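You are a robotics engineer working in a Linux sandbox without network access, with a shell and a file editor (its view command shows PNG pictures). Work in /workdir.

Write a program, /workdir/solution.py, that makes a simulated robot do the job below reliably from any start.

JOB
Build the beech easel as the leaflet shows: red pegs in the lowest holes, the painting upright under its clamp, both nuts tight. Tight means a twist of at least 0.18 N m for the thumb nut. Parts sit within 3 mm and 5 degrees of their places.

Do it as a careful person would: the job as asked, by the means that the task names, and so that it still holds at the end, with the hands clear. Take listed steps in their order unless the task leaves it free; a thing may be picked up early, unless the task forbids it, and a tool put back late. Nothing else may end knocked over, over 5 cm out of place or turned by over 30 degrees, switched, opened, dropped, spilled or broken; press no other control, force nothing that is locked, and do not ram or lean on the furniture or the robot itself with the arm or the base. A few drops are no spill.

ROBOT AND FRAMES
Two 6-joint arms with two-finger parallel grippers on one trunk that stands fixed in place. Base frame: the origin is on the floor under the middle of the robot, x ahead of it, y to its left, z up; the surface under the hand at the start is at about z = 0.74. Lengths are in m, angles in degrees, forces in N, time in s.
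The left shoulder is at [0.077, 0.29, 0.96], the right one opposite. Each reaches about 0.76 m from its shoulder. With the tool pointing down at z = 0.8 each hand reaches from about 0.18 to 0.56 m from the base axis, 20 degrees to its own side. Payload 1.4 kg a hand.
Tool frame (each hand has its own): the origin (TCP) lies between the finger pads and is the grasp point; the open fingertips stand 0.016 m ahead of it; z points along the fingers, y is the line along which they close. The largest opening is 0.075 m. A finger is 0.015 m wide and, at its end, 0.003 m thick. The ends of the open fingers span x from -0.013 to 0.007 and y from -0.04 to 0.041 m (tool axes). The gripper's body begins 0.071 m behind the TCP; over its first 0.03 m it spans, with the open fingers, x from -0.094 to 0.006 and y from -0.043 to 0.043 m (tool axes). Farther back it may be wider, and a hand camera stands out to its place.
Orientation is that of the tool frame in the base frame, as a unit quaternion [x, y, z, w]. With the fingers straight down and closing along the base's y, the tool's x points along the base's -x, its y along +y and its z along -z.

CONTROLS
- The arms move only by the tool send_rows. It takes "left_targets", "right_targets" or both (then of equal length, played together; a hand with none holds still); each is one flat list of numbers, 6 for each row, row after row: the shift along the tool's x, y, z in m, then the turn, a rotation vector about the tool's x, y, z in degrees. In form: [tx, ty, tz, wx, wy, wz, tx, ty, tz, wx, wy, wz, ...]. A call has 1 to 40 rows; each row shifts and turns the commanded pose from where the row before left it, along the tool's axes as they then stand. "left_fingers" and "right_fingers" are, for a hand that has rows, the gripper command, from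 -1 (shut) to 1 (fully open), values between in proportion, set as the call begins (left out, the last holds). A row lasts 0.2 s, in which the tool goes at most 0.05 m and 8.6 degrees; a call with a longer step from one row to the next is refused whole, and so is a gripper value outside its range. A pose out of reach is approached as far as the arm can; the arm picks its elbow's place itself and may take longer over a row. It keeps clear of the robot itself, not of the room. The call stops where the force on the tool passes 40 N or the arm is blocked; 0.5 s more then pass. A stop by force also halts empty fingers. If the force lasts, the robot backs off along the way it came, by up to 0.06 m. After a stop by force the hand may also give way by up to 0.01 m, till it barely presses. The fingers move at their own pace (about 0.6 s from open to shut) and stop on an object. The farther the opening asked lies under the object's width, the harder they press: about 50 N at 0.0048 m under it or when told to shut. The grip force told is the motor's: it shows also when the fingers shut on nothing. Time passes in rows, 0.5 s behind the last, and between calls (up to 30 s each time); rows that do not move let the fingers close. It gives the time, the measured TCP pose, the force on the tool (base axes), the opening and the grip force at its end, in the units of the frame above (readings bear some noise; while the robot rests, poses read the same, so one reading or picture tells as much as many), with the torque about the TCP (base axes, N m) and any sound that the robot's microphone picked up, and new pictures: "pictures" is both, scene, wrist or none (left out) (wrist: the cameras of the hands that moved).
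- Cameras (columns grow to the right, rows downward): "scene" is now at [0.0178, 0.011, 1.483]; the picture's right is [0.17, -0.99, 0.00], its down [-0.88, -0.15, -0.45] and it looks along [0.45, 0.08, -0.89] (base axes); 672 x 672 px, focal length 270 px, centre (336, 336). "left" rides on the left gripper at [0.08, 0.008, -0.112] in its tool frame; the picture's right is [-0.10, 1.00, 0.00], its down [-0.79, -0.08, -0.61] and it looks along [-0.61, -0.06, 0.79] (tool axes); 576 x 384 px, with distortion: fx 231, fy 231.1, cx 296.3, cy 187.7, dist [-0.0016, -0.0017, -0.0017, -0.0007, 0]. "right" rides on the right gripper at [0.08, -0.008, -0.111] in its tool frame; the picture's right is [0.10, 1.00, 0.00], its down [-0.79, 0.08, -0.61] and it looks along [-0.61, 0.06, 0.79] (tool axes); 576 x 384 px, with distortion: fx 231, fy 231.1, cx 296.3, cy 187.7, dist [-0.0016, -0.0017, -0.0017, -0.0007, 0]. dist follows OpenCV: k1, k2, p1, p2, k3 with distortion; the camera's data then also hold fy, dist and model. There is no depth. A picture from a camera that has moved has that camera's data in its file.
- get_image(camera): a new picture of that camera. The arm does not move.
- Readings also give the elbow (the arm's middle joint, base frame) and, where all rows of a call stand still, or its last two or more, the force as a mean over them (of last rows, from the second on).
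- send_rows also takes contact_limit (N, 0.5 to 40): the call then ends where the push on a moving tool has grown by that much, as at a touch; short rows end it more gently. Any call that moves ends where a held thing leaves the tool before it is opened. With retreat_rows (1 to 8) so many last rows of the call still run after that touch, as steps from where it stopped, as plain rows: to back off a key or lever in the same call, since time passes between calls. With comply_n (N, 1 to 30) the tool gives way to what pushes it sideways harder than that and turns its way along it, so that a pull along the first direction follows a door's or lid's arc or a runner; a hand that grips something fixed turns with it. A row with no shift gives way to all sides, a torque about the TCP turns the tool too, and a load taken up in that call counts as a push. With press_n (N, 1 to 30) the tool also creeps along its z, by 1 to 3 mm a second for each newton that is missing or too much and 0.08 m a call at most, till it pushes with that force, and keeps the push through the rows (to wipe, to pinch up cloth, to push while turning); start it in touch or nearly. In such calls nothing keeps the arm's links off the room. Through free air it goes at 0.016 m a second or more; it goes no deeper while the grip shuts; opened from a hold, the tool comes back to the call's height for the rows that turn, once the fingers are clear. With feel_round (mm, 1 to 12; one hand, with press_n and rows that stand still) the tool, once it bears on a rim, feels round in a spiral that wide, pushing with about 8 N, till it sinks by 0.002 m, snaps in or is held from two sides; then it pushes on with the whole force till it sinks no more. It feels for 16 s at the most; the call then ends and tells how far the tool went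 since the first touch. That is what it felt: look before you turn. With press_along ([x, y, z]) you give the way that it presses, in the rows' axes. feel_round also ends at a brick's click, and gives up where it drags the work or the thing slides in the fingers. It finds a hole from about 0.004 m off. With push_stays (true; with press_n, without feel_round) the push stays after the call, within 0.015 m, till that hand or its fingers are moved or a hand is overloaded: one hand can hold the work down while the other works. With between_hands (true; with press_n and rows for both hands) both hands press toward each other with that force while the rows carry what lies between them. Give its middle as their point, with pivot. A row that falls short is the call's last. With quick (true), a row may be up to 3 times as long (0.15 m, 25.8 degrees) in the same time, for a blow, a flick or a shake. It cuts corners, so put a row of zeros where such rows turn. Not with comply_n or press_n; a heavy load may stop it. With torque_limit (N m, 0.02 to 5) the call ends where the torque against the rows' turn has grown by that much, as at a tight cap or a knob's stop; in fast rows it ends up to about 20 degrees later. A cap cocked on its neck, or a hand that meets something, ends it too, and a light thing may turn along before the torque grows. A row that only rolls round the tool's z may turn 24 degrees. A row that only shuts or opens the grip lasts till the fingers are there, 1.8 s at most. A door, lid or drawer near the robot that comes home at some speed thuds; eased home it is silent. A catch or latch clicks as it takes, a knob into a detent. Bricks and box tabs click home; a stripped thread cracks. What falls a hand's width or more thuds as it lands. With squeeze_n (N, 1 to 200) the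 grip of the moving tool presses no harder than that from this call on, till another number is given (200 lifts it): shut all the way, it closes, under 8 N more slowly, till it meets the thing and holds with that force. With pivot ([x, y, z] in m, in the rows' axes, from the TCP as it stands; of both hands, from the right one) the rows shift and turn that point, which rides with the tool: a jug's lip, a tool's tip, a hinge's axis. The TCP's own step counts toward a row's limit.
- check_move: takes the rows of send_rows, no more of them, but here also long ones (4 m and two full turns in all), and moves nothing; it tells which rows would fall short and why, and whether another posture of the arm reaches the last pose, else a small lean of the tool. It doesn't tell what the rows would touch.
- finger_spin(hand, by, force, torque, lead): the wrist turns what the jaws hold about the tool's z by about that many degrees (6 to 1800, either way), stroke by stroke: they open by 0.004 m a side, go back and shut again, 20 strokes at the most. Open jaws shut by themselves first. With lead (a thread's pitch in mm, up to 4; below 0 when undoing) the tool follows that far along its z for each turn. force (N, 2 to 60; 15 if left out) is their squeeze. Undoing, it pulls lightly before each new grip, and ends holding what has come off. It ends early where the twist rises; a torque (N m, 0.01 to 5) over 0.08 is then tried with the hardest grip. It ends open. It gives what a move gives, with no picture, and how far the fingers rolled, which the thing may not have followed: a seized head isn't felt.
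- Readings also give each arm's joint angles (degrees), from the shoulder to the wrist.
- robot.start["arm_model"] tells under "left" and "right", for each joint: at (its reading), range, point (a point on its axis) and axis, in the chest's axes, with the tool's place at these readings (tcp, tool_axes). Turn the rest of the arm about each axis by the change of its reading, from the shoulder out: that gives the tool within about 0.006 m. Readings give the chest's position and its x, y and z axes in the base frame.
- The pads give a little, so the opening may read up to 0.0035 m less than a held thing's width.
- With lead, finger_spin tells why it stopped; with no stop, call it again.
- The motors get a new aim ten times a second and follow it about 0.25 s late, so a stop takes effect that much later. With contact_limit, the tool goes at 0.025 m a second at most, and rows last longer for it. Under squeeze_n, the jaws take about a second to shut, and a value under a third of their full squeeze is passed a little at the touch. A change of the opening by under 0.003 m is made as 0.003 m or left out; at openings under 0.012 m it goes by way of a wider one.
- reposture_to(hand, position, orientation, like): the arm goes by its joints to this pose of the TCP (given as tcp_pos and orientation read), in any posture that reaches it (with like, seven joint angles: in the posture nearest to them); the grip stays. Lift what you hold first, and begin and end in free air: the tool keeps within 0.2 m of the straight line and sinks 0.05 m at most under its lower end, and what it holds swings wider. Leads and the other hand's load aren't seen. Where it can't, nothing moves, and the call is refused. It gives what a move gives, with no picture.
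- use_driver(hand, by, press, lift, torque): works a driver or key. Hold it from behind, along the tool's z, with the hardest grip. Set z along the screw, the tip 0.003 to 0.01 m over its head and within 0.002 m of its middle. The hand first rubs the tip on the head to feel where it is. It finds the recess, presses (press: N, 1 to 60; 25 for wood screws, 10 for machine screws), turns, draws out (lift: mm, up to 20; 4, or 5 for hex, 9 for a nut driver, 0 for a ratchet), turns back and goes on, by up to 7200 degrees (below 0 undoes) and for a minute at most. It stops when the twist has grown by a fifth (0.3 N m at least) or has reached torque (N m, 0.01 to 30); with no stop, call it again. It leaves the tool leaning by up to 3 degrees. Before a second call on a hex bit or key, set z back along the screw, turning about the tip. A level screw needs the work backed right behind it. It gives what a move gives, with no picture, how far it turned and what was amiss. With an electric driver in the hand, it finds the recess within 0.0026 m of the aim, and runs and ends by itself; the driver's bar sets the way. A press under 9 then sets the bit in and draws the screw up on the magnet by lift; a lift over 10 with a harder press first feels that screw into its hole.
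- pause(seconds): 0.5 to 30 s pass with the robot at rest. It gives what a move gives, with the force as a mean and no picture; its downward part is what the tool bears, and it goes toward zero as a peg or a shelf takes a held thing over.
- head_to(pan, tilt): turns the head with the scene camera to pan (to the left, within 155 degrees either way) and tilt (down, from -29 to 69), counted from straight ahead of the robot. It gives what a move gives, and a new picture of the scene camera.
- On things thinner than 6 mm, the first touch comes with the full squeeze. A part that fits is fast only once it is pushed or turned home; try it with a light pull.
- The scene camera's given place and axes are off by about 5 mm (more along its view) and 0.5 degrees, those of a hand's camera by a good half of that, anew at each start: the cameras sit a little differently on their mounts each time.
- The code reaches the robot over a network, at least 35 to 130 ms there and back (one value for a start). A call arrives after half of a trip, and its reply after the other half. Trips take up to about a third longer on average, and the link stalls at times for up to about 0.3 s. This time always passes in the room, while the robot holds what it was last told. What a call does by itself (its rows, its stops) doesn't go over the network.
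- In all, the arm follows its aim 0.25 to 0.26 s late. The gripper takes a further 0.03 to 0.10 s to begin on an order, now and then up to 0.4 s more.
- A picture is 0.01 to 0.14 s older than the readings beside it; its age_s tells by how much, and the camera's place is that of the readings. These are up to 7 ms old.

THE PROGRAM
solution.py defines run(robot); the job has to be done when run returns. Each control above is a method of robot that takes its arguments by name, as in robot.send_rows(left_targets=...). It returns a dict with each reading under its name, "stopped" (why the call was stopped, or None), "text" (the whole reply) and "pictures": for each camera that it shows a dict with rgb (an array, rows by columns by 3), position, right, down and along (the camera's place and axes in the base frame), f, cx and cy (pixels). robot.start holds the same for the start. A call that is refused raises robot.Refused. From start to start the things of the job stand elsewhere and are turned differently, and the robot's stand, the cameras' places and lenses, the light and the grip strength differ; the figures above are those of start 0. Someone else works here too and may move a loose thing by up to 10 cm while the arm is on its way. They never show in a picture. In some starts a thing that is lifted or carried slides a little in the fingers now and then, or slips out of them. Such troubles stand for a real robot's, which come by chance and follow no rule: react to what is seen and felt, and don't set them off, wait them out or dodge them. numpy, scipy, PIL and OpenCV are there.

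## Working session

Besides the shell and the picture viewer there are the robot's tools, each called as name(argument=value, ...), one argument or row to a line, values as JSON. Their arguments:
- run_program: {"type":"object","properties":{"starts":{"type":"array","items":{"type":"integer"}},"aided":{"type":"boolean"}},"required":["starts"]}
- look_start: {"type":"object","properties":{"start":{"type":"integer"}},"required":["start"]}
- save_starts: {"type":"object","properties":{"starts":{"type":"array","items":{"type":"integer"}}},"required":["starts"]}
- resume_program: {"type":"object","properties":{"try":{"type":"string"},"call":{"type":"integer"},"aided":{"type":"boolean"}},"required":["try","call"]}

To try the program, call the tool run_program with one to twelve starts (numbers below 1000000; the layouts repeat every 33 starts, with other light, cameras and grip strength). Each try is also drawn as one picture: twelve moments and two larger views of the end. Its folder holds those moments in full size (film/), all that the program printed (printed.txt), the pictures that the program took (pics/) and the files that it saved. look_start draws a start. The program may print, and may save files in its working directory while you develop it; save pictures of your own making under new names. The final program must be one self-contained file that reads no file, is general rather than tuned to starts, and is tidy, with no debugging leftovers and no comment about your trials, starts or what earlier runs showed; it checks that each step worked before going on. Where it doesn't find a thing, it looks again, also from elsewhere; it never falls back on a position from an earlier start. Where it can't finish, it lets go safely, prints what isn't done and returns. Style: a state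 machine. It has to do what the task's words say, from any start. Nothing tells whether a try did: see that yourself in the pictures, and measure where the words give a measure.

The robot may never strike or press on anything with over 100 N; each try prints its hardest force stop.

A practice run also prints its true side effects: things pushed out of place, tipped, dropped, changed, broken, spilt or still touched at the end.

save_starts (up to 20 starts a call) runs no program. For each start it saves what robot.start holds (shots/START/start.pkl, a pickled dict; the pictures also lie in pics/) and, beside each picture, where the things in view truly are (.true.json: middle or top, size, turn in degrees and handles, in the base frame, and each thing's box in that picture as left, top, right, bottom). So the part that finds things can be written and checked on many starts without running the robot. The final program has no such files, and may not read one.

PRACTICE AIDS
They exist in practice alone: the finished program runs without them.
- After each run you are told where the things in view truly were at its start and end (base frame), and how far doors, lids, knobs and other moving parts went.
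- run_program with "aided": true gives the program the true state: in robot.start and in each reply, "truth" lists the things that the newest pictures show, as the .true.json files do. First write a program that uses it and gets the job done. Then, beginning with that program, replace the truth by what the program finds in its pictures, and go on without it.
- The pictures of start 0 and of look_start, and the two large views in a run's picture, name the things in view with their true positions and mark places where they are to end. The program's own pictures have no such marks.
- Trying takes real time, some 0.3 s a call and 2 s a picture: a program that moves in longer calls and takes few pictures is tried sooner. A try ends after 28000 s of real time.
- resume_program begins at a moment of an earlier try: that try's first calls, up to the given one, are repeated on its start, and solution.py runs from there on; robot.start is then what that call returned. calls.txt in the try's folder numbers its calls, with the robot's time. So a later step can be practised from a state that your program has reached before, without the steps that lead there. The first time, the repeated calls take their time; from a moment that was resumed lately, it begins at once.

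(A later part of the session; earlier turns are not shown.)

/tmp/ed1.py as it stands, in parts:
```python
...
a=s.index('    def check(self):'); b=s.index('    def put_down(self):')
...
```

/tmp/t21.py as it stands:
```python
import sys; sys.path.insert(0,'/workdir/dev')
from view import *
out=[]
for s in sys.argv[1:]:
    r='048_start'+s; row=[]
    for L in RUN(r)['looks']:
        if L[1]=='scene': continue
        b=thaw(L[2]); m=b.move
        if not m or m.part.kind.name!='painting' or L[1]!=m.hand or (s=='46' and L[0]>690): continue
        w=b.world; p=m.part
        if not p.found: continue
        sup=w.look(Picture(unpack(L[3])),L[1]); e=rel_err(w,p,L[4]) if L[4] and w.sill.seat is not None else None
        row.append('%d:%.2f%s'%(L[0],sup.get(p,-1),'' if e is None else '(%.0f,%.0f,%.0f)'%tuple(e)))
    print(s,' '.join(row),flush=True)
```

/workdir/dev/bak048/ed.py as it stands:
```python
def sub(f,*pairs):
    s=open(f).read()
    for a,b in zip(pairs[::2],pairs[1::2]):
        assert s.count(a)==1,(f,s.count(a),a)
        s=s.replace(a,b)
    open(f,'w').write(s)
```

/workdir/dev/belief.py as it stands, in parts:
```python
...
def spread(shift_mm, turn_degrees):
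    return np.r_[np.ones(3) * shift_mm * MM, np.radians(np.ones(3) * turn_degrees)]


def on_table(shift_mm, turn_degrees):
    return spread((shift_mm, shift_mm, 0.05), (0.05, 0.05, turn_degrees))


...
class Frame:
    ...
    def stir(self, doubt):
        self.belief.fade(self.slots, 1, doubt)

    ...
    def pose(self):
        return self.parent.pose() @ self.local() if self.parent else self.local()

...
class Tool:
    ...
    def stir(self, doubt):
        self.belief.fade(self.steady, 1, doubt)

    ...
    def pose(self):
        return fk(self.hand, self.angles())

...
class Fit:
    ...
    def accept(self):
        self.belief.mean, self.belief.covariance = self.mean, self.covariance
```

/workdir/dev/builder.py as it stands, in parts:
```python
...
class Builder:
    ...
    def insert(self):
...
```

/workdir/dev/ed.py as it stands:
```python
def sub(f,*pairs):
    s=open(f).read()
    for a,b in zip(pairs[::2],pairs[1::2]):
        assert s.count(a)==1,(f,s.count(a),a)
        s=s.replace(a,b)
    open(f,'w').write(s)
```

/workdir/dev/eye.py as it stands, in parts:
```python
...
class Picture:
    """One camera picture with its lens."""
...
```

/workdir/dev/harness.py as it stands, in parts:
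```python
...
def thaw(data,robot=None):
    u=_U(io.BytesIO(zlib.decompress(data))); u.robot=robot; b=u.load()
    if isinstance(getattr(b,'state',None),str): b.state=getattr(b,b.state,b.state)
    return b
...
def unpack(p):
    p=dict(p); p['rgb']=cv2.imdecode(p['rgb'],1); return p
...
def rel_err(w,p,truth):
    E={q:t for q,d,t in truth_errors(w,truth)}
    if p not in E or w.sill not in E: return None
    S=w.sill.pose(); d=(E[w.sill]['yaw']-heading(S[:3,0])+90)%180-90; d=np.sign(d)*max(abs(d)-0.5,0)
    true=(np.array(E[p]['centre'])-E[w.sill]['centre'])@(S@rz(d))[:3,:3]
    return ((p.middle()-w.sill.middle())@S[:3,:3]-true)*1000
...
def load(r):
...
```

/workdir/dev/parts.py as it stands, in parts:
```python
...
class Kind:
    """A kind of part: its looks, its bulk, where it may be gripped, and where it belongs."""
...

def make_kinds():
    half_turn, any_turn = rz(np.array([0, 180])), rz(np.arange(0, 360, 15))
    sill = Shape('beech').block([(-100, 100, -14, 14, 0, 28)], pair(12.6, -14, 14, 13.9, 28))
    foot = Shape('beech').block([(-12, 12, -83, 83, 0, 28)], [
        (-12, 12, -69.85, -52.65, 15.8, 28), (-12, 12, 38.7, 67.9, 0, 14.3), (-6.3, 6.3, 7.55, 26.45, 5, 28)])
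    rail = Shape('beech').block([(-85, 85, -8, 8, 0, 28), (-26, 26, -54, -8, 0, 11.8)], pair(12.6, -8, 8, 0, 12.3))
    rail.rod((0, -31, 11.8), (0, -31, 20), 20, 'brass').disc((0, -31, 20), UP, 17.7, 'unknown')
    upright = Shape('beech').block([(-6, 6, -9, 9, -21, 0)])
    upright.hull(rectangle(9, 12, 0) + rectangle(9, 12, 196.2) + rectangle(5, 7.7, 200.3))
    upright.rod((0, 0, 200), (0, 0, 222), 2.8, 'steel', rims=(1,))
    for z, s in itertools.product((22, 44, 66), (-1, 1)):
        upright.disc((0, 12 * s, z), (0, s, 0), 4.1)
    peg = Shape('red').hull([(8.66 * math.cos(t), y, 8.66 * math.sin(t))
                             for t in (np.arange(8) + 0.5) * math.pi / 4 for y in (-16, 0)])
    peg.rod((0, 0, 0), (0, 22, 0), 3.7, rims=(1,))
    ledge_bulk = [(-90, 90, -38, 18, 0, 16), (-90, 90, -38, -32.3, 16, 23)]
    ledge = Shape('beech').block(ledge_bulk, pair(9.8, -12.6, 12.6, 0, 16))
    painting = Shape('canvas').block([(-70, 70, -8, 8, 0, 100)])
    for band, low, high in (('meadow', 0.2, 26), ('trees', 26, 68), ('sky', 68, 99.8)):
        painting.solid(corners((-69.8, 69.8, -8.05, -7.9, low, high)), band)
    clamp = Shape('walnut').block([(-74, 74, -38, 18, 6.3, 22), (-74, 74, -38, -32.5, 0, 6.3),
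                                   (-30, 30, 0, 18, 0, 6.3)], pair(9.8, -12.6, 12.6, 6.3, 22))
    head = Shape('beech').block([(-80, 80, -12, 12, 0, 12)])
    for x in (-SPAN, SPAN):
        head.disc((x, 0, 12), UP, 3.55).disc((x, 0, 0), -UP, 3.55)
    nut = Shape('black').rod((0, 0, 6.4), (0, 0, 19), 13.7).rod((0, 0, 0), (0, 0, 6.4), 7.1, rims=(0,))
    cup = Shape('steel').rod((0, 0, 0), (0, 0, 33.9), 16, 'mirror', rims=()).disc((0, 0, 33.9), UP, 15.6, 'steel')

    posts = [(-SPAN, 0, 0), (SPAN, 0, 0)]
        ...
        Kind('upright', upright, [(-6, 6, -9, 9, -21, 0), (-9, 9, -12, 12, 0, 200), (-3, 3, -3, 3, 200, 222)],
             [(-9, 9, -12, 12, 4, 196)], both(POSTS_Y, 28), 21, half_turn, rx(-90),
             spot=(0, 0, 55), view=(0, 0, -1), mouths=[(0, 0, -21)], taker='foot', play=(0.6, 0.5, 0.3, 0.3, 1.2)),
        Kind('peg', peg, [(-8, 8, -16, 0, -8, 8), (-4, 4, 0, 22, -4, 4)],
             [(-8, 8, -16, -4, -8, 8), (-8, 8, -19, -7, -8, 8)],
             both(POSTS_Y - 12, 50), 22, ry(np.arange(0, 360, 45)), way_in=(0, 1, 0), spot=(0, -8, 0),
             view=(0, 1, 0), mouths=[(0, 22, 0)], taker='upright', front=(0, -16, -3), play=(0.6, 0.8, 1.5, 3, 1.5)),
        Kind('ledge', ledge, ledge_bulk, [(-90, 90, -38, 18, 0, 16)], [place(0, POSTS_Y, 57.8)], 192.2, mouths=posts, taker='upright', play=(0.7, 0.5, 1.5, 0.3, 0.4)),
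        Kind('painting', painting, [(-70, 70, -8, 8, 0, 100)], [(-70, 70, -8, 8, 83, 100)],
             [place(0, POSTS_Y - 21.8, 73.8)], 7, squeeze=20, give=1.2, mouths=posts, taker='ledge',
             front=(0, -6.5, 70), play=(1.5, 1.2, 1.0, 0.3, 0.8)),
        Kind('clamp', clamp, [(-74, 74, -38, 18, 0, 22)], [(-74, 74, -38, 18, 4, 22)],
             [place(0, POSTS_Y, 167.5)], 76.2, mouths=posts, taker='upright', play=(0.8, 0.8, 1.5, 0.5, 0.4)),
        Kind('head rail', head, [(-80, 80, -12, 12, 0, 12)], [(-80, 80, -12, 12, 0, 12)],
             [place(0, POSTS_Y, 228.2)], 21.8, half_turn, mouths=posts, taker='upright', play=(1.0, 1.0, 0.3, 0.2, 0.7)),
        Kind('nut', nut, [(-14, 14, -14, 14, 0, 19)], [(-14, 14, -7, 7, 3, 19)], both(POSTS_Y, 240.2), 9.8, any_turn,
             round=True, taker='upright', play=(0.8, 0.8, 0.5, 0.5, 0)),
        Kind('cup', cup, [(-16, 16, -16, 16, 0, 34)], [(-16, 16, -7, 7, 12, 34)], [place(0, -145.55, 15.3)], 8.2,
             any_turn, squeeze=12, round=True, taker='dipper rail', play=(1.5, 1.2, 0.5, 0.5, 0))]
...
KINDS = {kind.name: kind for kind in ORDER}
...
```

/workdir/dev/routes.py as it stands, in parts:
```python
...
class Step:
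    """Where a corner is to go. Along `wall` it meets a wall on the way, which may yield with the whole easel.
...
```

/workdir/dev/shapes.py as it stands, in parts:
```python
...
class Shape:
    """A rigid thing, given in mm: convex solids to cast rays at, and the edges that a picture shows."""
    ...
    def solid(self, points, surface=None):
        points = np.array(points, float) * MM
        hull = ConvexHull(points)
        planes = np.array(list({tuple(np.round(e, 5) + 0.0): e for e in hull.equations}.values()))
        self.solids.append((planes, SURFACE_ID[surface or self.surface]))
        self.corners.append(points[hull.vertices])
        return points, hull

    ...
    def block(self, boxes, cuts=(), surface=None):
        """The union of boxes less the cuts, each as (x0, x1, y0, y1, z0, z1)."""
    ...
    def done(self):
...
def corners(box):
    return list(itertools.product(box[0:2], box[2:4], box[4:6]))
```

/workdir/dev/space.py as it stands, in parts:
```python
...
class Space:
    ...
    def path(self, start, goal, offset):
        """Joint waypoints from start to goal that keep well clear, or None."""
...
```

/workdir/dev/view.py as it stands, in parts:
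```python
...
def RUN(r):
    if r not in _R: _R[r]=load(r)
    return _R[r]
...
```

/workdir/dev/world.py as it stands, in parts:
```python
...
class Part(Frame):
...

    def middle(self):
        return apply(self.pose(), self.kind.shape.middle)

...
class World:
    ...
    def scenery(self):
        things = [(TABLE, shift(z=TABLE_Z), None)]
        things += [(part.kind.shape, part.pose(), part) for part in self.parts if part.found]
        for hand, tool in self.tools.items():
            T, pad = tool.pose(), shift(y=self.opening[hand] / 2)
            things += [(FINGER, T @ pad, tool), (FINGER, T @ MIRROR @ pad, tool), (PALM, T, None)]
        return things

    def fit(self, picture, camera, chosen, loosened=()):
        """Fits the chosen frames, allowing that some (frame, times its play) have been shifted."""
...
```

View /tmp/a.png

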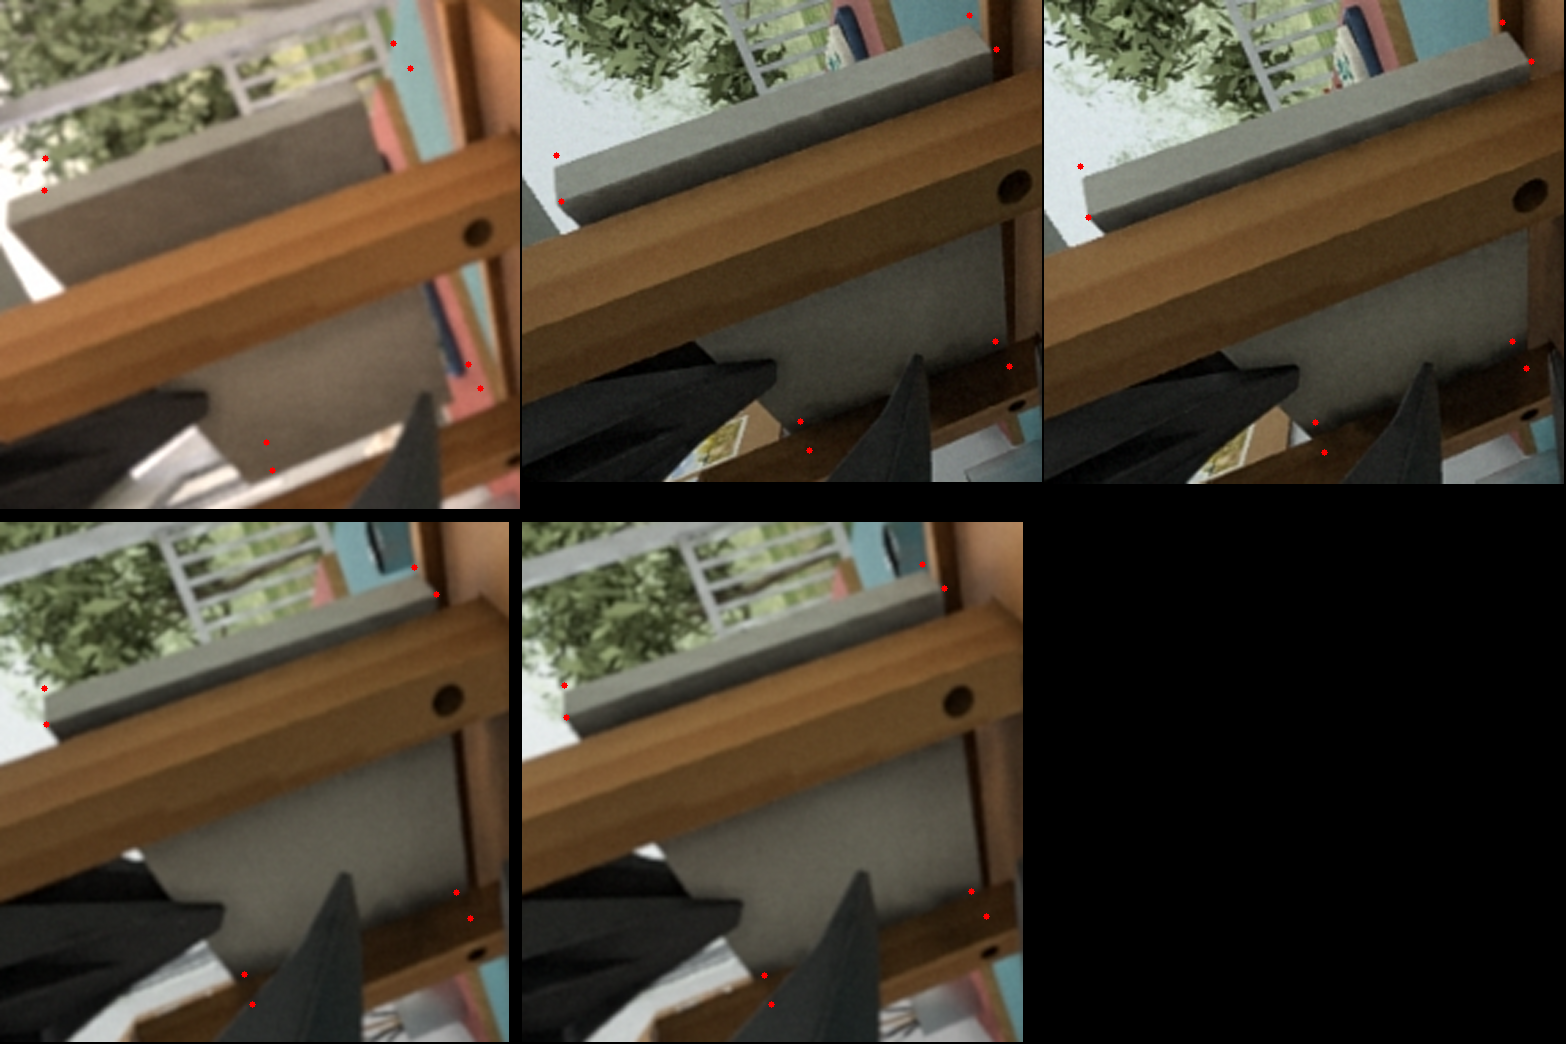

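```bash
cd /workdir/runs; grep -h VERDICT 04[4-8]_*/out.txt | grep -o "pain [^|]*" | tr '\n' ';'; echo; cd ../dev; python3 t_hist.py pain 048_start38 048_start51 048_start53 048_start54 048_start50 048_start33 2>&1 | cut -c1-420 | head -30; cat t_hist.py; python3 - <<'EOF'
import json,glob
f=sorted(glob.glob('/workdir/start0/pics/*'));print(f)
f=glob.glob('/workdir/shots/0/pics/*scene*.true.json')[0]; d=json.load(open(f))
print([t for t in (d if isinstance(d,list) else d.get('things',d)) if 'paint' in str(t)])
EOF
```

```text
pain -1,0,-5 ;pain 1,-1,-3 t2 ;pain 1,0,-2 ;pain -4,-1,-3 t2 ;pain 1,0,-1 t2 ;pain 0,1,-5 ;pain -1,-1,-1 t2 ;pain 1,-1,-1 ;pain -1,0,-1 ;pain 1,0,-1 t2 ;pain -1,1,-1 ;pain -1,1,-1 ;pain -1,1,-1 t2 ;pain -4,-5,-1 t3 ;pain 2,1,-2 ;pain -1,0,-3 t2 ;pain 1,-1,-1 t2 ;pain -2,2,-1 ;pain 0,0,-1 ;pain -2,0,-1 ;pain 0,-1,-1 ;pain -1,1,-1 ;pain -1,1,-1 ;pain 6,2,-1 ;
== 048_start38
site [ 0.453 -0.172] -40.00000000000002
652 pain0:-2,-0,-1 t2
693 pain0:-3,-1,-1 t2
705 pain0:-2,2,-1
717 pain0:-2,2,-1
742 pain0:-2,1,-1
754 pain0:-2,2,-1
764 pain0:-1,2,-1
939 pain0:-2,-0,-1
950 pain0:-2,1,-1
959 pain0:-1,1,-1
979 pain0:-1,1,-1
1183 pain0:-0,-0,-1
1195 pain0:-2,1,-1
1204 pain0:-1,1,-1
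1222 pain0:-2,1,-1
1247 pain0:-2,2,-1
1251 pain0:-2,2,-1
== 048_start51
site [ 0.453 -0.172] -40.00000000000002
669 pain0:-2,-0,-1 t2
708 pain0:-0,-0,-1 t2
719 pain0:-0,2,-1
748 pain0:-0,2,-1
761 pain0:-1,1,-1
771 pain0:-0,1,-1
954 pain0:-0,-1,-1
966 pain0:-1,0,-1
983 pain0:-1,0,-1
import sys; sys.path.insert(0,'/workdir/dev')
from view import *; from view import _R
def rel(T,ref):
    S=[t for t in T if t['name']=='easel sill']
    if not S: return {}
    yaw=S[0]['yaw']; yaw+=180*(math.cos(math.radians(yaw-ref))<0)
    E=at(np.array(S[0]['centre'])*[1,1,0]+UP*TABLE_Z)@rz(yaw); out={}
    for t in T:
        k=KINDS.get(NAME.get(t['name']))
        if k is None or k.name=='sill': continue
        ds=[(apply(inv(E),t['centre'])-apply(s,k.shape.middle))*1000 for s in k.seats]; i=int(np.argmin(norm(np.array(ds))))
        if norm(ds[i])<30: out[k.name[:4]+str(i)]=(ds[i],t.get('tilt',0),t['yaw']-yaw)
    out['E']=(E[:3,3]*1000,0,yaw)
    return out
if __name__=='__main__':
  for r in sys.argv[2:]:
    R=RUN(r); marks=list(R['marks']); print('==',r); b=thaw(R['marks'][marks[-1]]); ref=heading(b.world.sill.pose()[:3,0]); print('site',b.planner.site[:2,3],heading(b.planner.site[:3,0]))
    state={}; L=[l for l in R['log'] if l[3].get('truth')]; i=0
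    for n,name in marks:
        while i<len(L) and L[i][0]<=n: state.update(rel(L[i][3]['truth'],ref)); i+=1
        if name in ('choose','report') and any(k.startswith(sys.argv[1].split(',')[0]) for k in state):
            print(n,' '.join('%s:%s%s'%(k,','.join('%.0f'%x for x in v[0]),' t%d'%v[1] if 1<v[1]<40 else ' y%d'%v[2] if k=='E' else '') for k,v in sorted(state.items()) if k.startswith(tuple(sys.argv[1].split(',')))))
    del _R[r]
from view import _R
['/workdir/start0/pics/000_left.json', '/workdir/start0/pics/000_left.png', '/workdir/start0/pics/000_right.json', '/workdir/start0/pics/000_right.png', '/workdir/start0/pics/000_scene.json', '/workdir/start0/pics/000_scene.png']
[{'name': 'small canvas painting', 'centre': [0.595, 0.383, 0.79], 'size': [0.14, 0.016, 0.1], 'yaw': -51.0, 'tilt': 0, 'foot_top_z': [0.74, 0.84], 'box': [236, 258, 278, 280]}]
```

```bash
cd /workdir/dev; grep -n "painting\|canvas\|meadow\|'sky'" finder.py planner.py builder.py grasps.py routes.py world.py | cut -c1-200; grep -n "def turned_round" -A22 finder.py; grep -h -A12 "poke painting" ../runs/048_*/out.txt | grep "poke #" | cut -c1-90 | head -24; cat view.py | head -40
```

```text
finder.py:11:            'canvas': [(2.3, 1.66, 1.52), (1.65, 1.24, 1.12)],
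finder.py:12:            'meadow': [(0.9, 0.8, 0.45), (0.7, 0.62, 0.36)], 'trees': [(1.8, 1.45, 1.35), (1.4, 1.13, 1.05)],
finder.py:13:            'sky': [(2.3, 1.75, 1.7), (1.8, 1.38, 1.33)]}
finder.py:211:    LIKELY = {'beech': 0.84, 'walnut': 0.8, 'red': 0.7, 'black': 0.86, 'canvas': 0.7, 'steel': 0.5}
builder.py:356:        if kind.name == 'painting':
builder.py:376:        goal = self.planner.vantage(other, points, busy, easel[:3, 0] * (kind.name == 'painting'))
builder.py:572:        height, (most_high, most_astray) = self.height(), {'peg': (7, 10), 'painting': (2.2, 2.6)}.get(kind.name, (2.2, 5))
builder.py:583:        poked = {'clamp': 'painting', 'head rail': 'peg', 'nut': 'peg'}.get(kind.name)
builder.py:602:        return self.slide if kind.entry > 0.05 or move.retakes == 1 and kind.name != 'painting' else self.withdraw
builder.py:625:        """Work on the easel makes the pegs creep out and the painting lean. This brings the shut fingers before one."""
routes.py:80:HOME = {'painting': Step((1.2, 3.8, 0), 2 * X), 'clamp': Step((0, -1.5, 0))}
routes.py:86:    return [Stage(kind.mouth / MM, [Step(aside - way * (top + 2.5), tries=4, fine=kind.name == 'painting'),
world.py:136:        edge_on = [part for part in chosen if part.kind.name == 'painting' and part.parent and abs(apply(inv(part.pose()), eye)[1]) < 0.03]
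world.py:139:            anchored = part.sure or part.loose() and part.kind.name != 'painting'
194:    def turned_round(self, kind, T):
195-        """Whether a part explains the picture better when it lies in the same place the other way round."""
196-        turned = about(apply(T, kind.shape.middle), rz(180)) @ T
197-        if gap(turned, T @ kind.spins)[1].min() < 10:
198-            return False
199-        turned = self.centred(kind, turned)
200-        return self.cover(kind, turned)[self.cover(kind, T)].mean() > 0.6 and self.rate(kind, turned)[0] > 1.02 * self.rate(kind, T)[0]
201-
202-    def cover(self, kind, T):
203-        window, _, _, covered = self.render(kind.shape, T)
204-        mask = np.zeros(MAP.shape[:2], bool)
205-        mask[window] = covered
206-        return mask
207-
208-
209-class Finder:
210-    """Finds the parts, the table's free top and the other things on it."""
211-    LIKELY = {'beech': 0.84, 'walnut': 0.8, 'red': 0.7, 'black': 0.86, 'canvas': 0.7, 'steel': 0.5}
212-
213-    def __init__(self, world):
214-        self.world = world
215-
216-    def view(self, picture, camera, without=()):
   poke #604 tip [ 0.1 -5.4  1.4] out 0.0  F [-1.  0. -1.]
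   poke #606 tip [ 0.1 -1.   0.6] out 0.0  F [-1.  0. -1.]
   poke #701 tip [-1.  -6.7 -0.2] out 1.4  F [-0.  0. -1.]
   poke #703 tip [-1.1 -0.5  0.4] out 0.0  F [-0. -1.  0.]
   poke #664 tip [ -1.9  -9.2 -11.3] out 0.7  F [-2. -1. -2.]
   poke #666 tip [ -3.   -2.3 -12.6] out 0.0  F [-1. -0. -4.]
   poke #588 tip [ 0.7 -5.3  2.6] out 0.4  F [-0.  0. -0.]
   poke #590 tip [ 0.2 -1.3 -0.6] out 0.0  F [-0. -0.  0.]
   poke #709 tip [-0.4 -8.4  0.1] out 2.9  F [ 1.  0. -0.]
   poke #711 tip [ 0.9 -2.2 -0.5] out 0.0  F [-1. -0.  0.]
   poke #715 tip [ 0.  -7.4  0.5] out 1.6  F [-0.  1. -1.]
   poke #717 tip [1.  0.4 0.2] out 0.0  F [ 0. -1.  0.]
   poke #602 tip [ 1.1 -6.2  1.5] out 2.0  F [ 0.  0. -0.]
   poke #604 tip [-3.1 -0.6 -1. ] out 0.0  F [-0. -1. -0.]
   poke #593 tip [ 0.3 -9.7  0.4] out 4.1  F [1. 1. 1.]
   poke #595 tip [-1.5  0.3 -0.7] out 0.0  F [-0. -1. -0.]
   poke #717 tip [ 1.8 -6.6  0.4] out 1.0  F [1. 0. 1.]
   poke #719 tip [1.1 0.4 1.6] out 0.0  F [ 0. -1.  0.]
import os; os.environ['MODS']=' '.join(m for m in 'head kin shapes parts eye belief space world finder grasps routes planner arms builder dbg harness'.split() if os.path.exists(f'/workdir/dev/{m}.py'))
from lib import *
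from crop import sheet
import sys
_R={}
def RUN(r):
    if r not in _R: _R[r]=load(r)
    return _R[r]
def looked(r,n,k=0):
    n,cam,st,pic,truth=[l for l in RUN(r)['looks'] if l[0]==n][k]
    return thaw(st),cam,unpack(pic),truth
def mark(r,n): return thaw([v for k,v in RUN(r)['marks'].items() if k[0]==n][-1])
def show(r,n,z=2,box=None,k=0,raw=False):
    b,cam,pic,truth=looked(r,n,k); w=b.world; P=Picture(pic)
    if raw:
        x0,y0,x1,y1=box or (0,0,P.width,P.height)
        return cv2.resize((255*(P.rgb[y0:y1,x0:x1,::-1]/255)**0.8).astype(np.uint8),None,fx=z,fy=z,interpolation=cv2.INTER_CUBIC)
    w.look(P,cam); w.belief.covariance=w.belief.covariance*1e-6; f=w.fit(P,cam,[p for p in w.parts if p.found]); return overlay(f,z,box)
if __name__=='__main__':
    r=sys.argv[1]; raw='raw' in sys.argv; ns=[int(a) for a in sys.argv[2:] if a.isdigit()]
    zoom='zoom' in sys.argv
    sheet([show(r,n,*( (3,(180,60,420,260)) if zoom else (1.4 if len(ns)>1 else 2,None)),raw=raw) for n in ns],min(len(ns),2))
```

```bash
cd /workdir/dev; cat > /tmp/t22.py <<'EOF'
import sys; sys.path.insert(0,'/workdir/dev')
from view import *
def shape(t):
    s=Shape('canvas').block([(-70,70,-t,t,0,100)])
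    for band,low,high in (('meadow',0.2,26),('trees',26,68),('sky',68,99.8)): s.solid(corners((-69.8,69.8,-t-0.05,-t+0.1,low,high)),band)
    return s.done()
K=KINDS['painting']; res={}
for s in sys.argv[1:]:
    r='048_start'+s
    for L in RUN(r)['looks']:
        if L[1]=='scene' or not L[4]: continue
        if not 480<L[0]<740: continue
        b=thaw(L[2]); m=b.move
        if not m or m.part.kind.name!='painting' or not m.part.found: continue
        w=b.world; p=m.part; pic=Picture(unpack(L[3])); mean,cov=w.belief.mean,w.belief.covariance
        st='seated' if p.seat is not None else 'held' if p.parent else 'loose'
        if st=='held' and not m.tried: st='carried'
        for t in (8,6.75,6.25,5.75):
            K.shape=shape(t); w.belief.mean,w.belief.covariance=mean,cov
            p.stir(spread((0,2,0),0) if st!='loose' else on_table(2,1))
            f=w.fit(pic,L[1],[q for q in w.parts if q.found]); f.accept(); e=rel_err(w,p,L[4])
            if e is not None and f.seen[p]>8: res.setdefault((st,'own' if L[1]==m.hand else 'other',t),[]).append(np.r_[f.support[p],e])
for k in sorted(res): a=np.array(res[k]); print(k,len(a),'mean',a.mean(0),'median',np.median(a,0),'sd',a.std(0))
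EOF
python3 /tmp/t22.py 38 48 51 53 54 56
```

```text
('carried', 'own', 5.75) 18 mean [ 0.782 -0.815  0.997  0.415] median [ 0.786 -1.036  1.158  0.372] sd [0.098 1.239 1.275 0.719]
('carried', 'own', 6.25) 18 mean [ 0.78  -0.847  1.15   0.408] median [ 0.786 -0.776  1.133  0.378] sd [0.099 1.15  1.314 0.717]
('carried', 'own', 6.75) 18 mean [ 0.766 -0.883  1.312  0.407] median [ 0.754 -0.869  1.235  0.382] sd [0.091 1.196 1.396 0.719]
('carried', 'own', 8) 18 mean [ 0.625 -1.296  1.752  0.407] median [ 0.646 -1.928  1.284  0.384] sd [0.154 1.69  1.747 0.714]
('held', 'other', 5.75) 30 mean [0.519 0.248 0.022 0.27 ] median [ 0.505 -0.128 -0.093  0.321] sd [0.116 1.425 0.859 0.756]
('held', 'other', 6.25) 30 mean [ 0.537  0.265 -0.33   0.265] median [ 0.526 -0.096 -0.419  0.31 ] sd [0.117 1.411 0.858 0.749]
('held', 'other', 6.75) 30 mean [ 0.531  0.276 -0.684  0.264] median [ 0.511 -0.057 -0.779  0.3  ] sd [0.115 1.356 0.873 0.723]
('held', 'other', 8) 30 mean [ 0.505  0.115 -1.765  0.352] median [ 0.482 -0.082 -1.877  0.295] sd [0.103 0.726 0.775 0.384]
('held', 'own', 5.75) 30 mean [0.75  0.55  0.364 0.056] median [0.789 0.294 0.46  0.216] sd [0.121 1.229 0.404 0.694]
('held', 'own', 6.25) 30 mean [ 0.751  0.547 -0.139  0.042] median [ 0.792  0.304 -0.039  0.129] sd [0.12  1.237 0.403 0.701]
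('held', 'own', 6.75) 30 mean [ 0.751  0.544 -0.637  0.044] median [ 0.794  0.332 -0.53   0.121] sd [0.12  1.239 0.402 0.698]
('held', 'own', 8) 30 mean [ 0.701  0.541 -1.888  0.027] median [ 0.735  0.319 -1.765  0.12 ] sd [0.146 1.229 0.402 0.692]
('loose', 'own', 5.75) 30 mean [ 0.835 -1.307  0.231 -0.135] median [ 0.919 -1.665  0.515 -0.102] sd [0.168 1.345 1.95  0.257]
('loose', 'own', 6.25) 30 mean [ 0.82  -1.245  0.326 -0.135] median [ 0.918 -1.536  0.53  -0.101] sd [0.174 1.195 1.815 0.258]
('loose', 'own', 6.75) 30 mean [ 0.828 -1.038  0.526 -0.136] median [ 0.899 -1.121  0.61  -0.1  ] sd [0.154 1.112 1.634 0.257]
('loose', 'own', 8) 30 mean [ 0.881 -0.657  0.933 -0.136] median [ 0.931 -0.622  0.87  -0.099] sd [0.094 0.97  1.544 0.258]
('seated', 'other', 5.75) 6 mean [ 0.3   -0.63   0.491  0.877] median [ 0.281 -0.614  0.284  0.85 ] sd [0.057 0.452 0.671 0.065]
('seated', 'other', 6.25) 6 mean [ 0.323 -0.512  0.438  0.842] median [ 0.305 -0.457  0.288  0.832] sd [0.055 0.47  0.479 0.072]
('seated', 'other', 6.75) 6 mean [ 0.346 -0.394  0.312  0.817] median [ 0.338 -0.324  0.062  0.825] sd [0.054 0.482 0.433 0.08 ]
('seated', 'other', 8) 6 mean [ 0.405 -0.183 -0.171  0.786] median [ 0.414 -0.273 -0.077  0.807] sd [0.04  0.477 0.476 0.082]
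('seated', 'own', 5.75) 30 mean [ 0.429 -0.027 -1.742  0.974] median [ 0.376 -0.204 -2.149  0.749] sd [0.146 0.912 1.621 0.932]
('seated', 'own', 6.25) 30 mean [ 0.433 -0.024 -1.453  0.973] median [ 0.374 -0.149 -1.683  0.75 ] sd [0.147 0.91  1.31  0.932]
('seated', 'own', 6.75) 30 mean [ 0.435 -0.017 -1.198  0.973] median [ 0.381 -0.105 -1.179  0.747] sd [0.147 0.898 1.051 0.932]
('seated', 'own', 8) 30 mean [ 0.445 -0.02  -0.421  0.97 ] median [ 0.381 -0.216 -0.482  0.741] sd [0.149 0.889 0.877 0.931]
```

```bash
cd /workdir/dev; sed -e 's/for t in (8,6.75,6.25,5.75):/if st!="held": continue\n        for t in (8,6.25):/' -e 's/^for k in sorted(res).*/for k in sorted(res): a=np.array(res[k]); print(k,"x"," ".join("%.1f"%v for v in a[:,1])); print("      sup"," ".join("%.2f"%v for v in a[:,0]))/' /tmp/t22.py > /tmp/t23.py; python3 /tmp/t23.py 38 48 51 53 54 56; sed -n 1,40p parts.py
```

```text
('held', 'other', 6.25) x 7.3 1.0 0.8 1.7 0.6 0.0 0.6 0.7 -0.1 -0.3 -0.3 -0.6 -0.1 -0.4 -0.6 -0.1 0.4 -0.2 -0.3 -0.4 -0.5 -0.1 -0.1 -0.2 -0.1 0.2 -1.1 0.4 -0.3 0.2
      sup 0.17 0.63 0.67 0.52 0.54 0.50 0.68 0.54 0.44 0.48 0.49 0.71 0.57 0.52 0.56 0.54 0.70 0.73 0.46 0.45 0.48 0.65 0.67 0.41 0.44 0.44 0.63 0.60 0.48 0.42
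('held', 'other', 8) x 2.8 1.0 0.7 1.7 0.6 0.1 0.6 0.6 -0.1 -0.3 -0.3 -0.5 -0.1 -0.5 -0.6 -0.0 0.4 -0.3 -0.3 -0.4 -0.5 -0.0 -0.1 -0.2 -0.1 0.2 -1.0 0.3 -0.2 0.2
      sup 0.36 0.57 0.59 0.45 0.47 0.46 0.62 0.52 0.36 0.40 0.49 0.69 0.54 0.47 0.51 0.49 0.66 0.70 0.39 0.38 0.46 0.63 0.65 0.36 0.38 0.43 0.64 0.58 0.47 0.42
('held', 'own', 6.25) x 6.1 1.3 0.6 1.8 0.2 1.6 0.9 0.7 0.3 0.3 1.3 -0.0 -0.1 -0.6 -0.6 0.7 0.6 -0.2 -0.3 -0.3 1.8 0.3 0.1 -0.0 0.1 0.4 -0.8 0.5 -0.6 0.3
      sup 0.94 0.70 0.84 0.74 0.51 0.91 0.80 0.77 0.74 0.58 0.85 0.84 0.79 0.80 0.66 0.82 0.49 0.66 0.79 0.58 0.92 0.80 0.81 0.72 0.72 0.91 0.73 0.80 0.80 0.50
('held', 'own', 8) x 6.1 1.4 0.6 1.8 0.2 1.6 0.9 0.7 0.3 0.4 1.1 0.0 -0.1 -0.5 -0.6 0.7 0.6 -0.3 -0.4 -0.4 1.8 0.3 0.1 0.0 0.2 0.4 -0.7 0.4 -0.6 0.3
      sup 0.93 0.70 0.83 0.74 0.51 0.90 0.80 0.76 0.73 0.57 0.60 0.53 0.47 0.52 0.42 0.80 0.48 0.66 0.79 0.59 0.92 0.80 0.80 0.76 0.72 0.90 0.73 0.79 0.79 0.49

# ---------------------------------------------------------------- the easel's parts (mm)
# The easel's frame is its sill's: x to the right, y to the back, z up from the table.

SPAN = 56.0
POSTS_Y = -36.3
PITCH, THREAD = 1.0, 5.6
TIGHT = 0.32
HOVER = 0.007


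def pair(half_x, *rest):
    """A box at each of the easel's two sides."""
    return [(x - half_x, x + half_x, *rest) for x in (-SPAN, SPAN)]


def place(x, y, z):
    return shift(x * MM, y * MM, z * MM)


@dataclass(eq=False)
class Kind:
    """A kind of part: its looks, its bulk, where it may be gripped, and where it belongs."""
    name: str
    shape: Shape
    bulk: list
    grips: list
    seats: list
    entry: float
    spins: np.ndarray = None
    rest: np.ndarray = None
    way_in: tuple = (0, 0, -1)
    squeeze: float = 60.0
    give: float = 0.3
    round: bool = False
    spot: tuple = (0, 0, 0)
    view: tuple = (0, 0, 0)
    mouths: tuple = ((0, 0, 0),)
    taker: str = None
    front: tuple = (0, 0, 0)
```

```bash
cd /workdir/dev; python3 - <<'EOF'
import sys; sys.path.insert(0,'/workdir/dev')
from ed import sub
sub('parts.py',"""    painting = Shape('canvas').block([(-70, 70, -8, 8, 0, 100)])
    for band, low, high in (('meadow', 0.2, 26), ('trees', 26, 68), ('sky', 68, 99.8)):
        painting.solid(corners((-69.8, 69.8, -8.05, -7.9, low, high)), band)
""","",
"""def make_kinds():
""","""def painting_shape(half):
    shape = Shape('canvas').block([(-70, 70, -half, half, 0, 100)])
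    for band, low, high in (('meadow', 0.2, 26), ('trees', 26, 68), ('sky', 68, 99.8)):
        shape.solid(corners((-69.8, 69.8, -half - 0.05, -half + 0.1, low, high)), band)
    return shape


def make_kinds():
""",
"Kind('painting', painting, ","Kind('painting', painting_shape(8), ",
"""front=(0, -6.5, 70), play=(1.5, 1.2, 1.0, 0.3, 0.8)),""","""front=(0, -6.5, 70), play=(1.5, 1.2, 1.0, 0.3, 0.8), squashed=painting_shape(6.25).done()),""",
"""    front: tuple = (0, 0, 0)
""","""    front: tuple = (0, 0, 0)
    squashed: Shape = None
""")
sub('world.py',"""        things += [(part.kind.shape, part.pose(), part) for part in self.parts if part.found]
""","""        things += [(part.shape(), part.pose(), part) for part in self.parts if part.found]
""",
"""    def middle(self):
""","""    def shape(self):
        \"\"\"What the part looks like now: a soft one is thinner between the fingers.\"\"\"
        return isinstance(self.parent, Tool) and self.kind.squashed or self.kind.shape

    def middle(self):
""")
sub('routes.py',"Step((1.2, 3.8, 0), 2 * X)","Step((1.2, 5, 0), 2 * X)")
EOF
sed -n 40,56p parts.py; python3 /tmp/t21.py 45 46 50 54 > /tmp/after.txt; paste -d'\n' /tmp/before.txt /tmp/after.txt
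```

```text
    front: tuple = (0, 0, 0)
    squashed: Shape = None
    play: tuple = (0.4, 0.4, 0.5, 0.5, 0.5)

    def __post_init__(self):
        self.shape.done()
        self.bulk = np.array(self.bulk, float).reshape(-1, 3, 2) * MM
        self.spins = SAME[None] if self.spins is None else self.spins
        self.rest = SAME if self.rest is None else self.rest
        self.entry *= MM
        self.way_in, self.view, self.front = np.array(self.way_in, float), np.array(self.view), np.array(self.front)
        self.play = np.r_[np.array([*self.play[:2], 0.15]) * MM, np.radians(self.play[2:])]
        self.spot, self.mouths = np.array(self.spot) * MM, np.array(self.mouths) * MM
        self.mouth = self.mouths.mean(0)


def painting_shape(half):
45 541:0.84(-2,1,0) 542:0.79(-2,1,0) 546:0.80(-3,2,-0) 547:0.56(-5,1,-3) 551:0.06(-5,2,0) 554:0.07(-5,2,0) 557:0.42(7,-42,0) 559:0.76(-0,-6,0) 560:0.68(-0,-6,0) 565:0.68(1,-2,-0) 567:0.60(-5,4,-2) 571:0.90(-4,1,0) 574:0.21(-4,1,0) 576:-1.00(6,-31,0) 577:0.70(-1,-5,0) 581:0.64(-3,-4,1) 582:0.71(-5,7,4) 586:0.79(-5,6,0) 589:0.90(-3,2,0) 590:0.78(-2,1,0) 596:0.72(-2,2,-1) 598:0.93(2,-3,-2) 602:0.68(-0,-3,-0) 605:0.75(-1,-3,-0) 608:0.77(0,-2,0) 610:0.65(-1,-2,1) 614:0.71(-1,-1,1) 661:0.04(91,46,-17) 663:0.15(88,37,-17) 666:0.15(85,30,-17) 668:0.01(90,38,-17)
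45 541:0.84(-2,1,0) 542:0.78(-2,1,0) 546:0.81(-3,1,0) 547:0.27(-5,5,-6) 551:0.79(-3,-0,0) 554:0.93(-2,0,0) 557:0.65(7,-42,0) 559:0.76(-0,-6,0) 560:0.90(-2,2,0) 565:0.72(-1,-2,-0) 567:0.03(-5,4,-2) 571:0.94(-3,1,0) 574:0.91(-2,1,0) 576:0.68(5,-32,0) 577:0.80(-2,-5,0) 581:0.54(-2,-2,1) 582:0.20(-6,6,3) 586:0.79(-5,6,0) 589:0.90(-3,2,0) 590:0.77(-2,1,0) 596:0.74(-3,1,-1) 598:0.15(2,-3,-2) 602:0.06(-0,-3,-0) 605:0.05(-1,-3,-0) 608:0.07(0,-2,0) 610:0.06(-1,-2,1) 614:0.72(-1,-0,1) 661:0.04(91,46,-17) 663:0.15(88,37,-17) 666:0.15(85,30,-17) 668:0.01(90,38,-17)
46 663:0.81(-6,1,0) 664:0.83(-6,1,0) 668:0.90(-6,2,-0) 669:0.69(-6,-3,2) 673:0.13(-7,-3,0) 676:0.08(-7,-3,0) 677:0.44(-9,-29,-0) 680:0.26(-9,-30,-0) 681:0.12(-24,-0,-3) 685:0.42(-25,-0,-3) 690:0.24(-16,-0,1)
46 663:0.81(-6,1,0) 664:0.83(-6,1,0) 668:0.92(-6,1,0) 669:0.11(-5,-3,2) 673:0.94(-4,-3,0) 676:0.89(-2,-2,0) 677:0.74(-1,-2,0) 680:0.26(-11,-30,0) 681:0.15(-24,-0,-3) 685:0.16(-25,-0,-3) 690:0.29(-17,0,1)
50 625:0.93(-1,3,-0) 626:0.67(-1,3,-0) 633:0.46(0,1,-1) 634:0.36(0,5,4) 638:0.49(0,7,-0) 641:0.85(-1,3,-1) 642:0.57(-1,3,-1) 647:0.61(-0,-2,3) 648:0.74(-1,-2,2) 652:0.71(0,-1,-0) 655:0.70(-0,-1,0) 658:0.46(-0,-1,1) 660:0.47(-0,-2,1) 664:0.38(-2,2,1) 706:0.33(-0,-2,2) 708:0.28(-0,-1,2) 711:0.33(-0,-2,-0) 713:0.30(-0,-0,1)
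50 625:0.93(-1,3,-0) 626:0.67(-1,3,-0) 633:0.50(0,1,-1) 634:0.01(-0,5,4) 638:0.48(-0,4,-0) 641:0.85(-1,3,-1) 642:0.57(-1,3,-1) 647:0.62(-2,-2,4) 648:0.12(-1,-2,3) 652:0.04(0,-1,-0) 655:0.05(-0,-1,0) 658:0.04(-0,-1,1) 660:0.05(-0,-2,1) 664:0.38(-2,2,1) 706:0.33(-0,-2,2) 708:0.28(-0,-1,2) 711:0.33(-0,-2,-0) 713:0.30(-0,-0,1)
54 497:0.84(1,4,0) 498:0.77(1,4,0) 504:0.78(1,5,1) 505:0.78(-2,3,0) 509:0.71(-1,3,-0) 512:0.86(-0,3,-0) 513:0.79(-0,2,-0) 517:0.71(2,2,-1) 519:0.92(2,-2,-0) 523:0.80(0,-2,-0) 526:0.80(0,-3,0) 531:0.76(0,-2,-0) 533:0.72(0,-2,0) 537:0.34(-0,1,1) 590:0.46(0,-1,3) 592:0.54(0,-2,3) 595:0.53(0,-2,-0) 597:0.51(-1,-2,1)
54 497:0.84(1,4,0) 498:0.77(1,4,0) 504:0.78(2,3,1) 505:0.13(-2,3,0) 509:0.73(-1,3,-0) 512:0.86(-0,3,-0) 513:0.79(-0,2,-0) 517:0.72(0,3,-0) 519:0.07(2,-2,-0) 523:0.04(0,-2,-0) 526:0.03(0,-3,0) 531:0.04(-0,-2,-0) 533:0.71(-0,-1,1) 537:0.34(-0,1,1) 590:0.46(0,-1,3) 592:0.54(0,-2,3) 595:0.53(0,-2,-0) 597:0.51(-1,-2,1)
```

```bash
cd /workdir/dev; ls; wc -l head.py kin.py shapes.py parts.py eye.py belief.py space.py world.py finder.py grasps.py routes.py planner.py arms.py builder.py; cat mk.py
```

```text
arms.py
bak044
bak046
bak048
belief.py
builder.py
c4.py
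crop.py
dbg.py
dims.json
e1.py
e10.py
e11.py
e12.py
e2.py
e3.py
e4.py
e5.py
e6.py
e7.py
e8.py
e9.py
ed.py
eye.py
fake.py
finder.py
grasps.py
harness.py
head.py
kin.py
lay.py
lib.py
mk.py
old
parts.py
planner.py
q.py
replay.py
routes.py
shapes.py
show.sh
sm.py
space.py
st.py
t_col.py
t_cup.py
t_find.py
t_fit.py
t_fit2.py
t_hist.py
t_k.py
t_lag.py
t_lag2.py
t_lag3.py
t_lag4.py
t_peg.py
t_plan.py
t_site.py
t_tip.py
t_transit.py
t_x.py
tables.pkl
v.py
view.py
world.py
    18 head.py
   155 kin.py
   139 shapes.py
   171 parts.py
   150 eye.py
   193 belief.py
   191 space.py
   160 world.py
   306 finder.py
   146 grasps.py
   121 routes.py
   557 planner.py
   188 arms.py
   766 builder.py
  3261 total
"""mk.py EXP [run call state]: builds solution.py from the modules, the harness and an experiment file."""
import sys,pickle,base64
MODS='head kin shapes parts eye belief space world finder grasps routes planner arms builder'.split()
import os
src=''.join(open(f'/workdir/dev/{m}.py').read() for m in MODS if os.path.exists(f'/workdir/dev/{m}.py'))
if sys.argv[1]!='final':
    src+=open('/workdir/dev/dbg.py').read()+open('/workdir/dev/harness.py').read()+open(f'/workdir/dev/{sys.argv[1]}.py').read()
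    if len(sys.argv)>2:
        from view import RUN; marks=RUN(sys.argv[2])['marks']
        keys=[k for k in marks if k[0]==int(sys.argv[3]) and (len(sys.argv)<5 or k[1]==sys.argv[4])]
        print(keys[0]); src+='\nRESUME=(%d,%r)\n'%(keys[0][0],base64.b64encode(marks[keys[0]]))
open('/workdir/solution.py','w').write(src)
```

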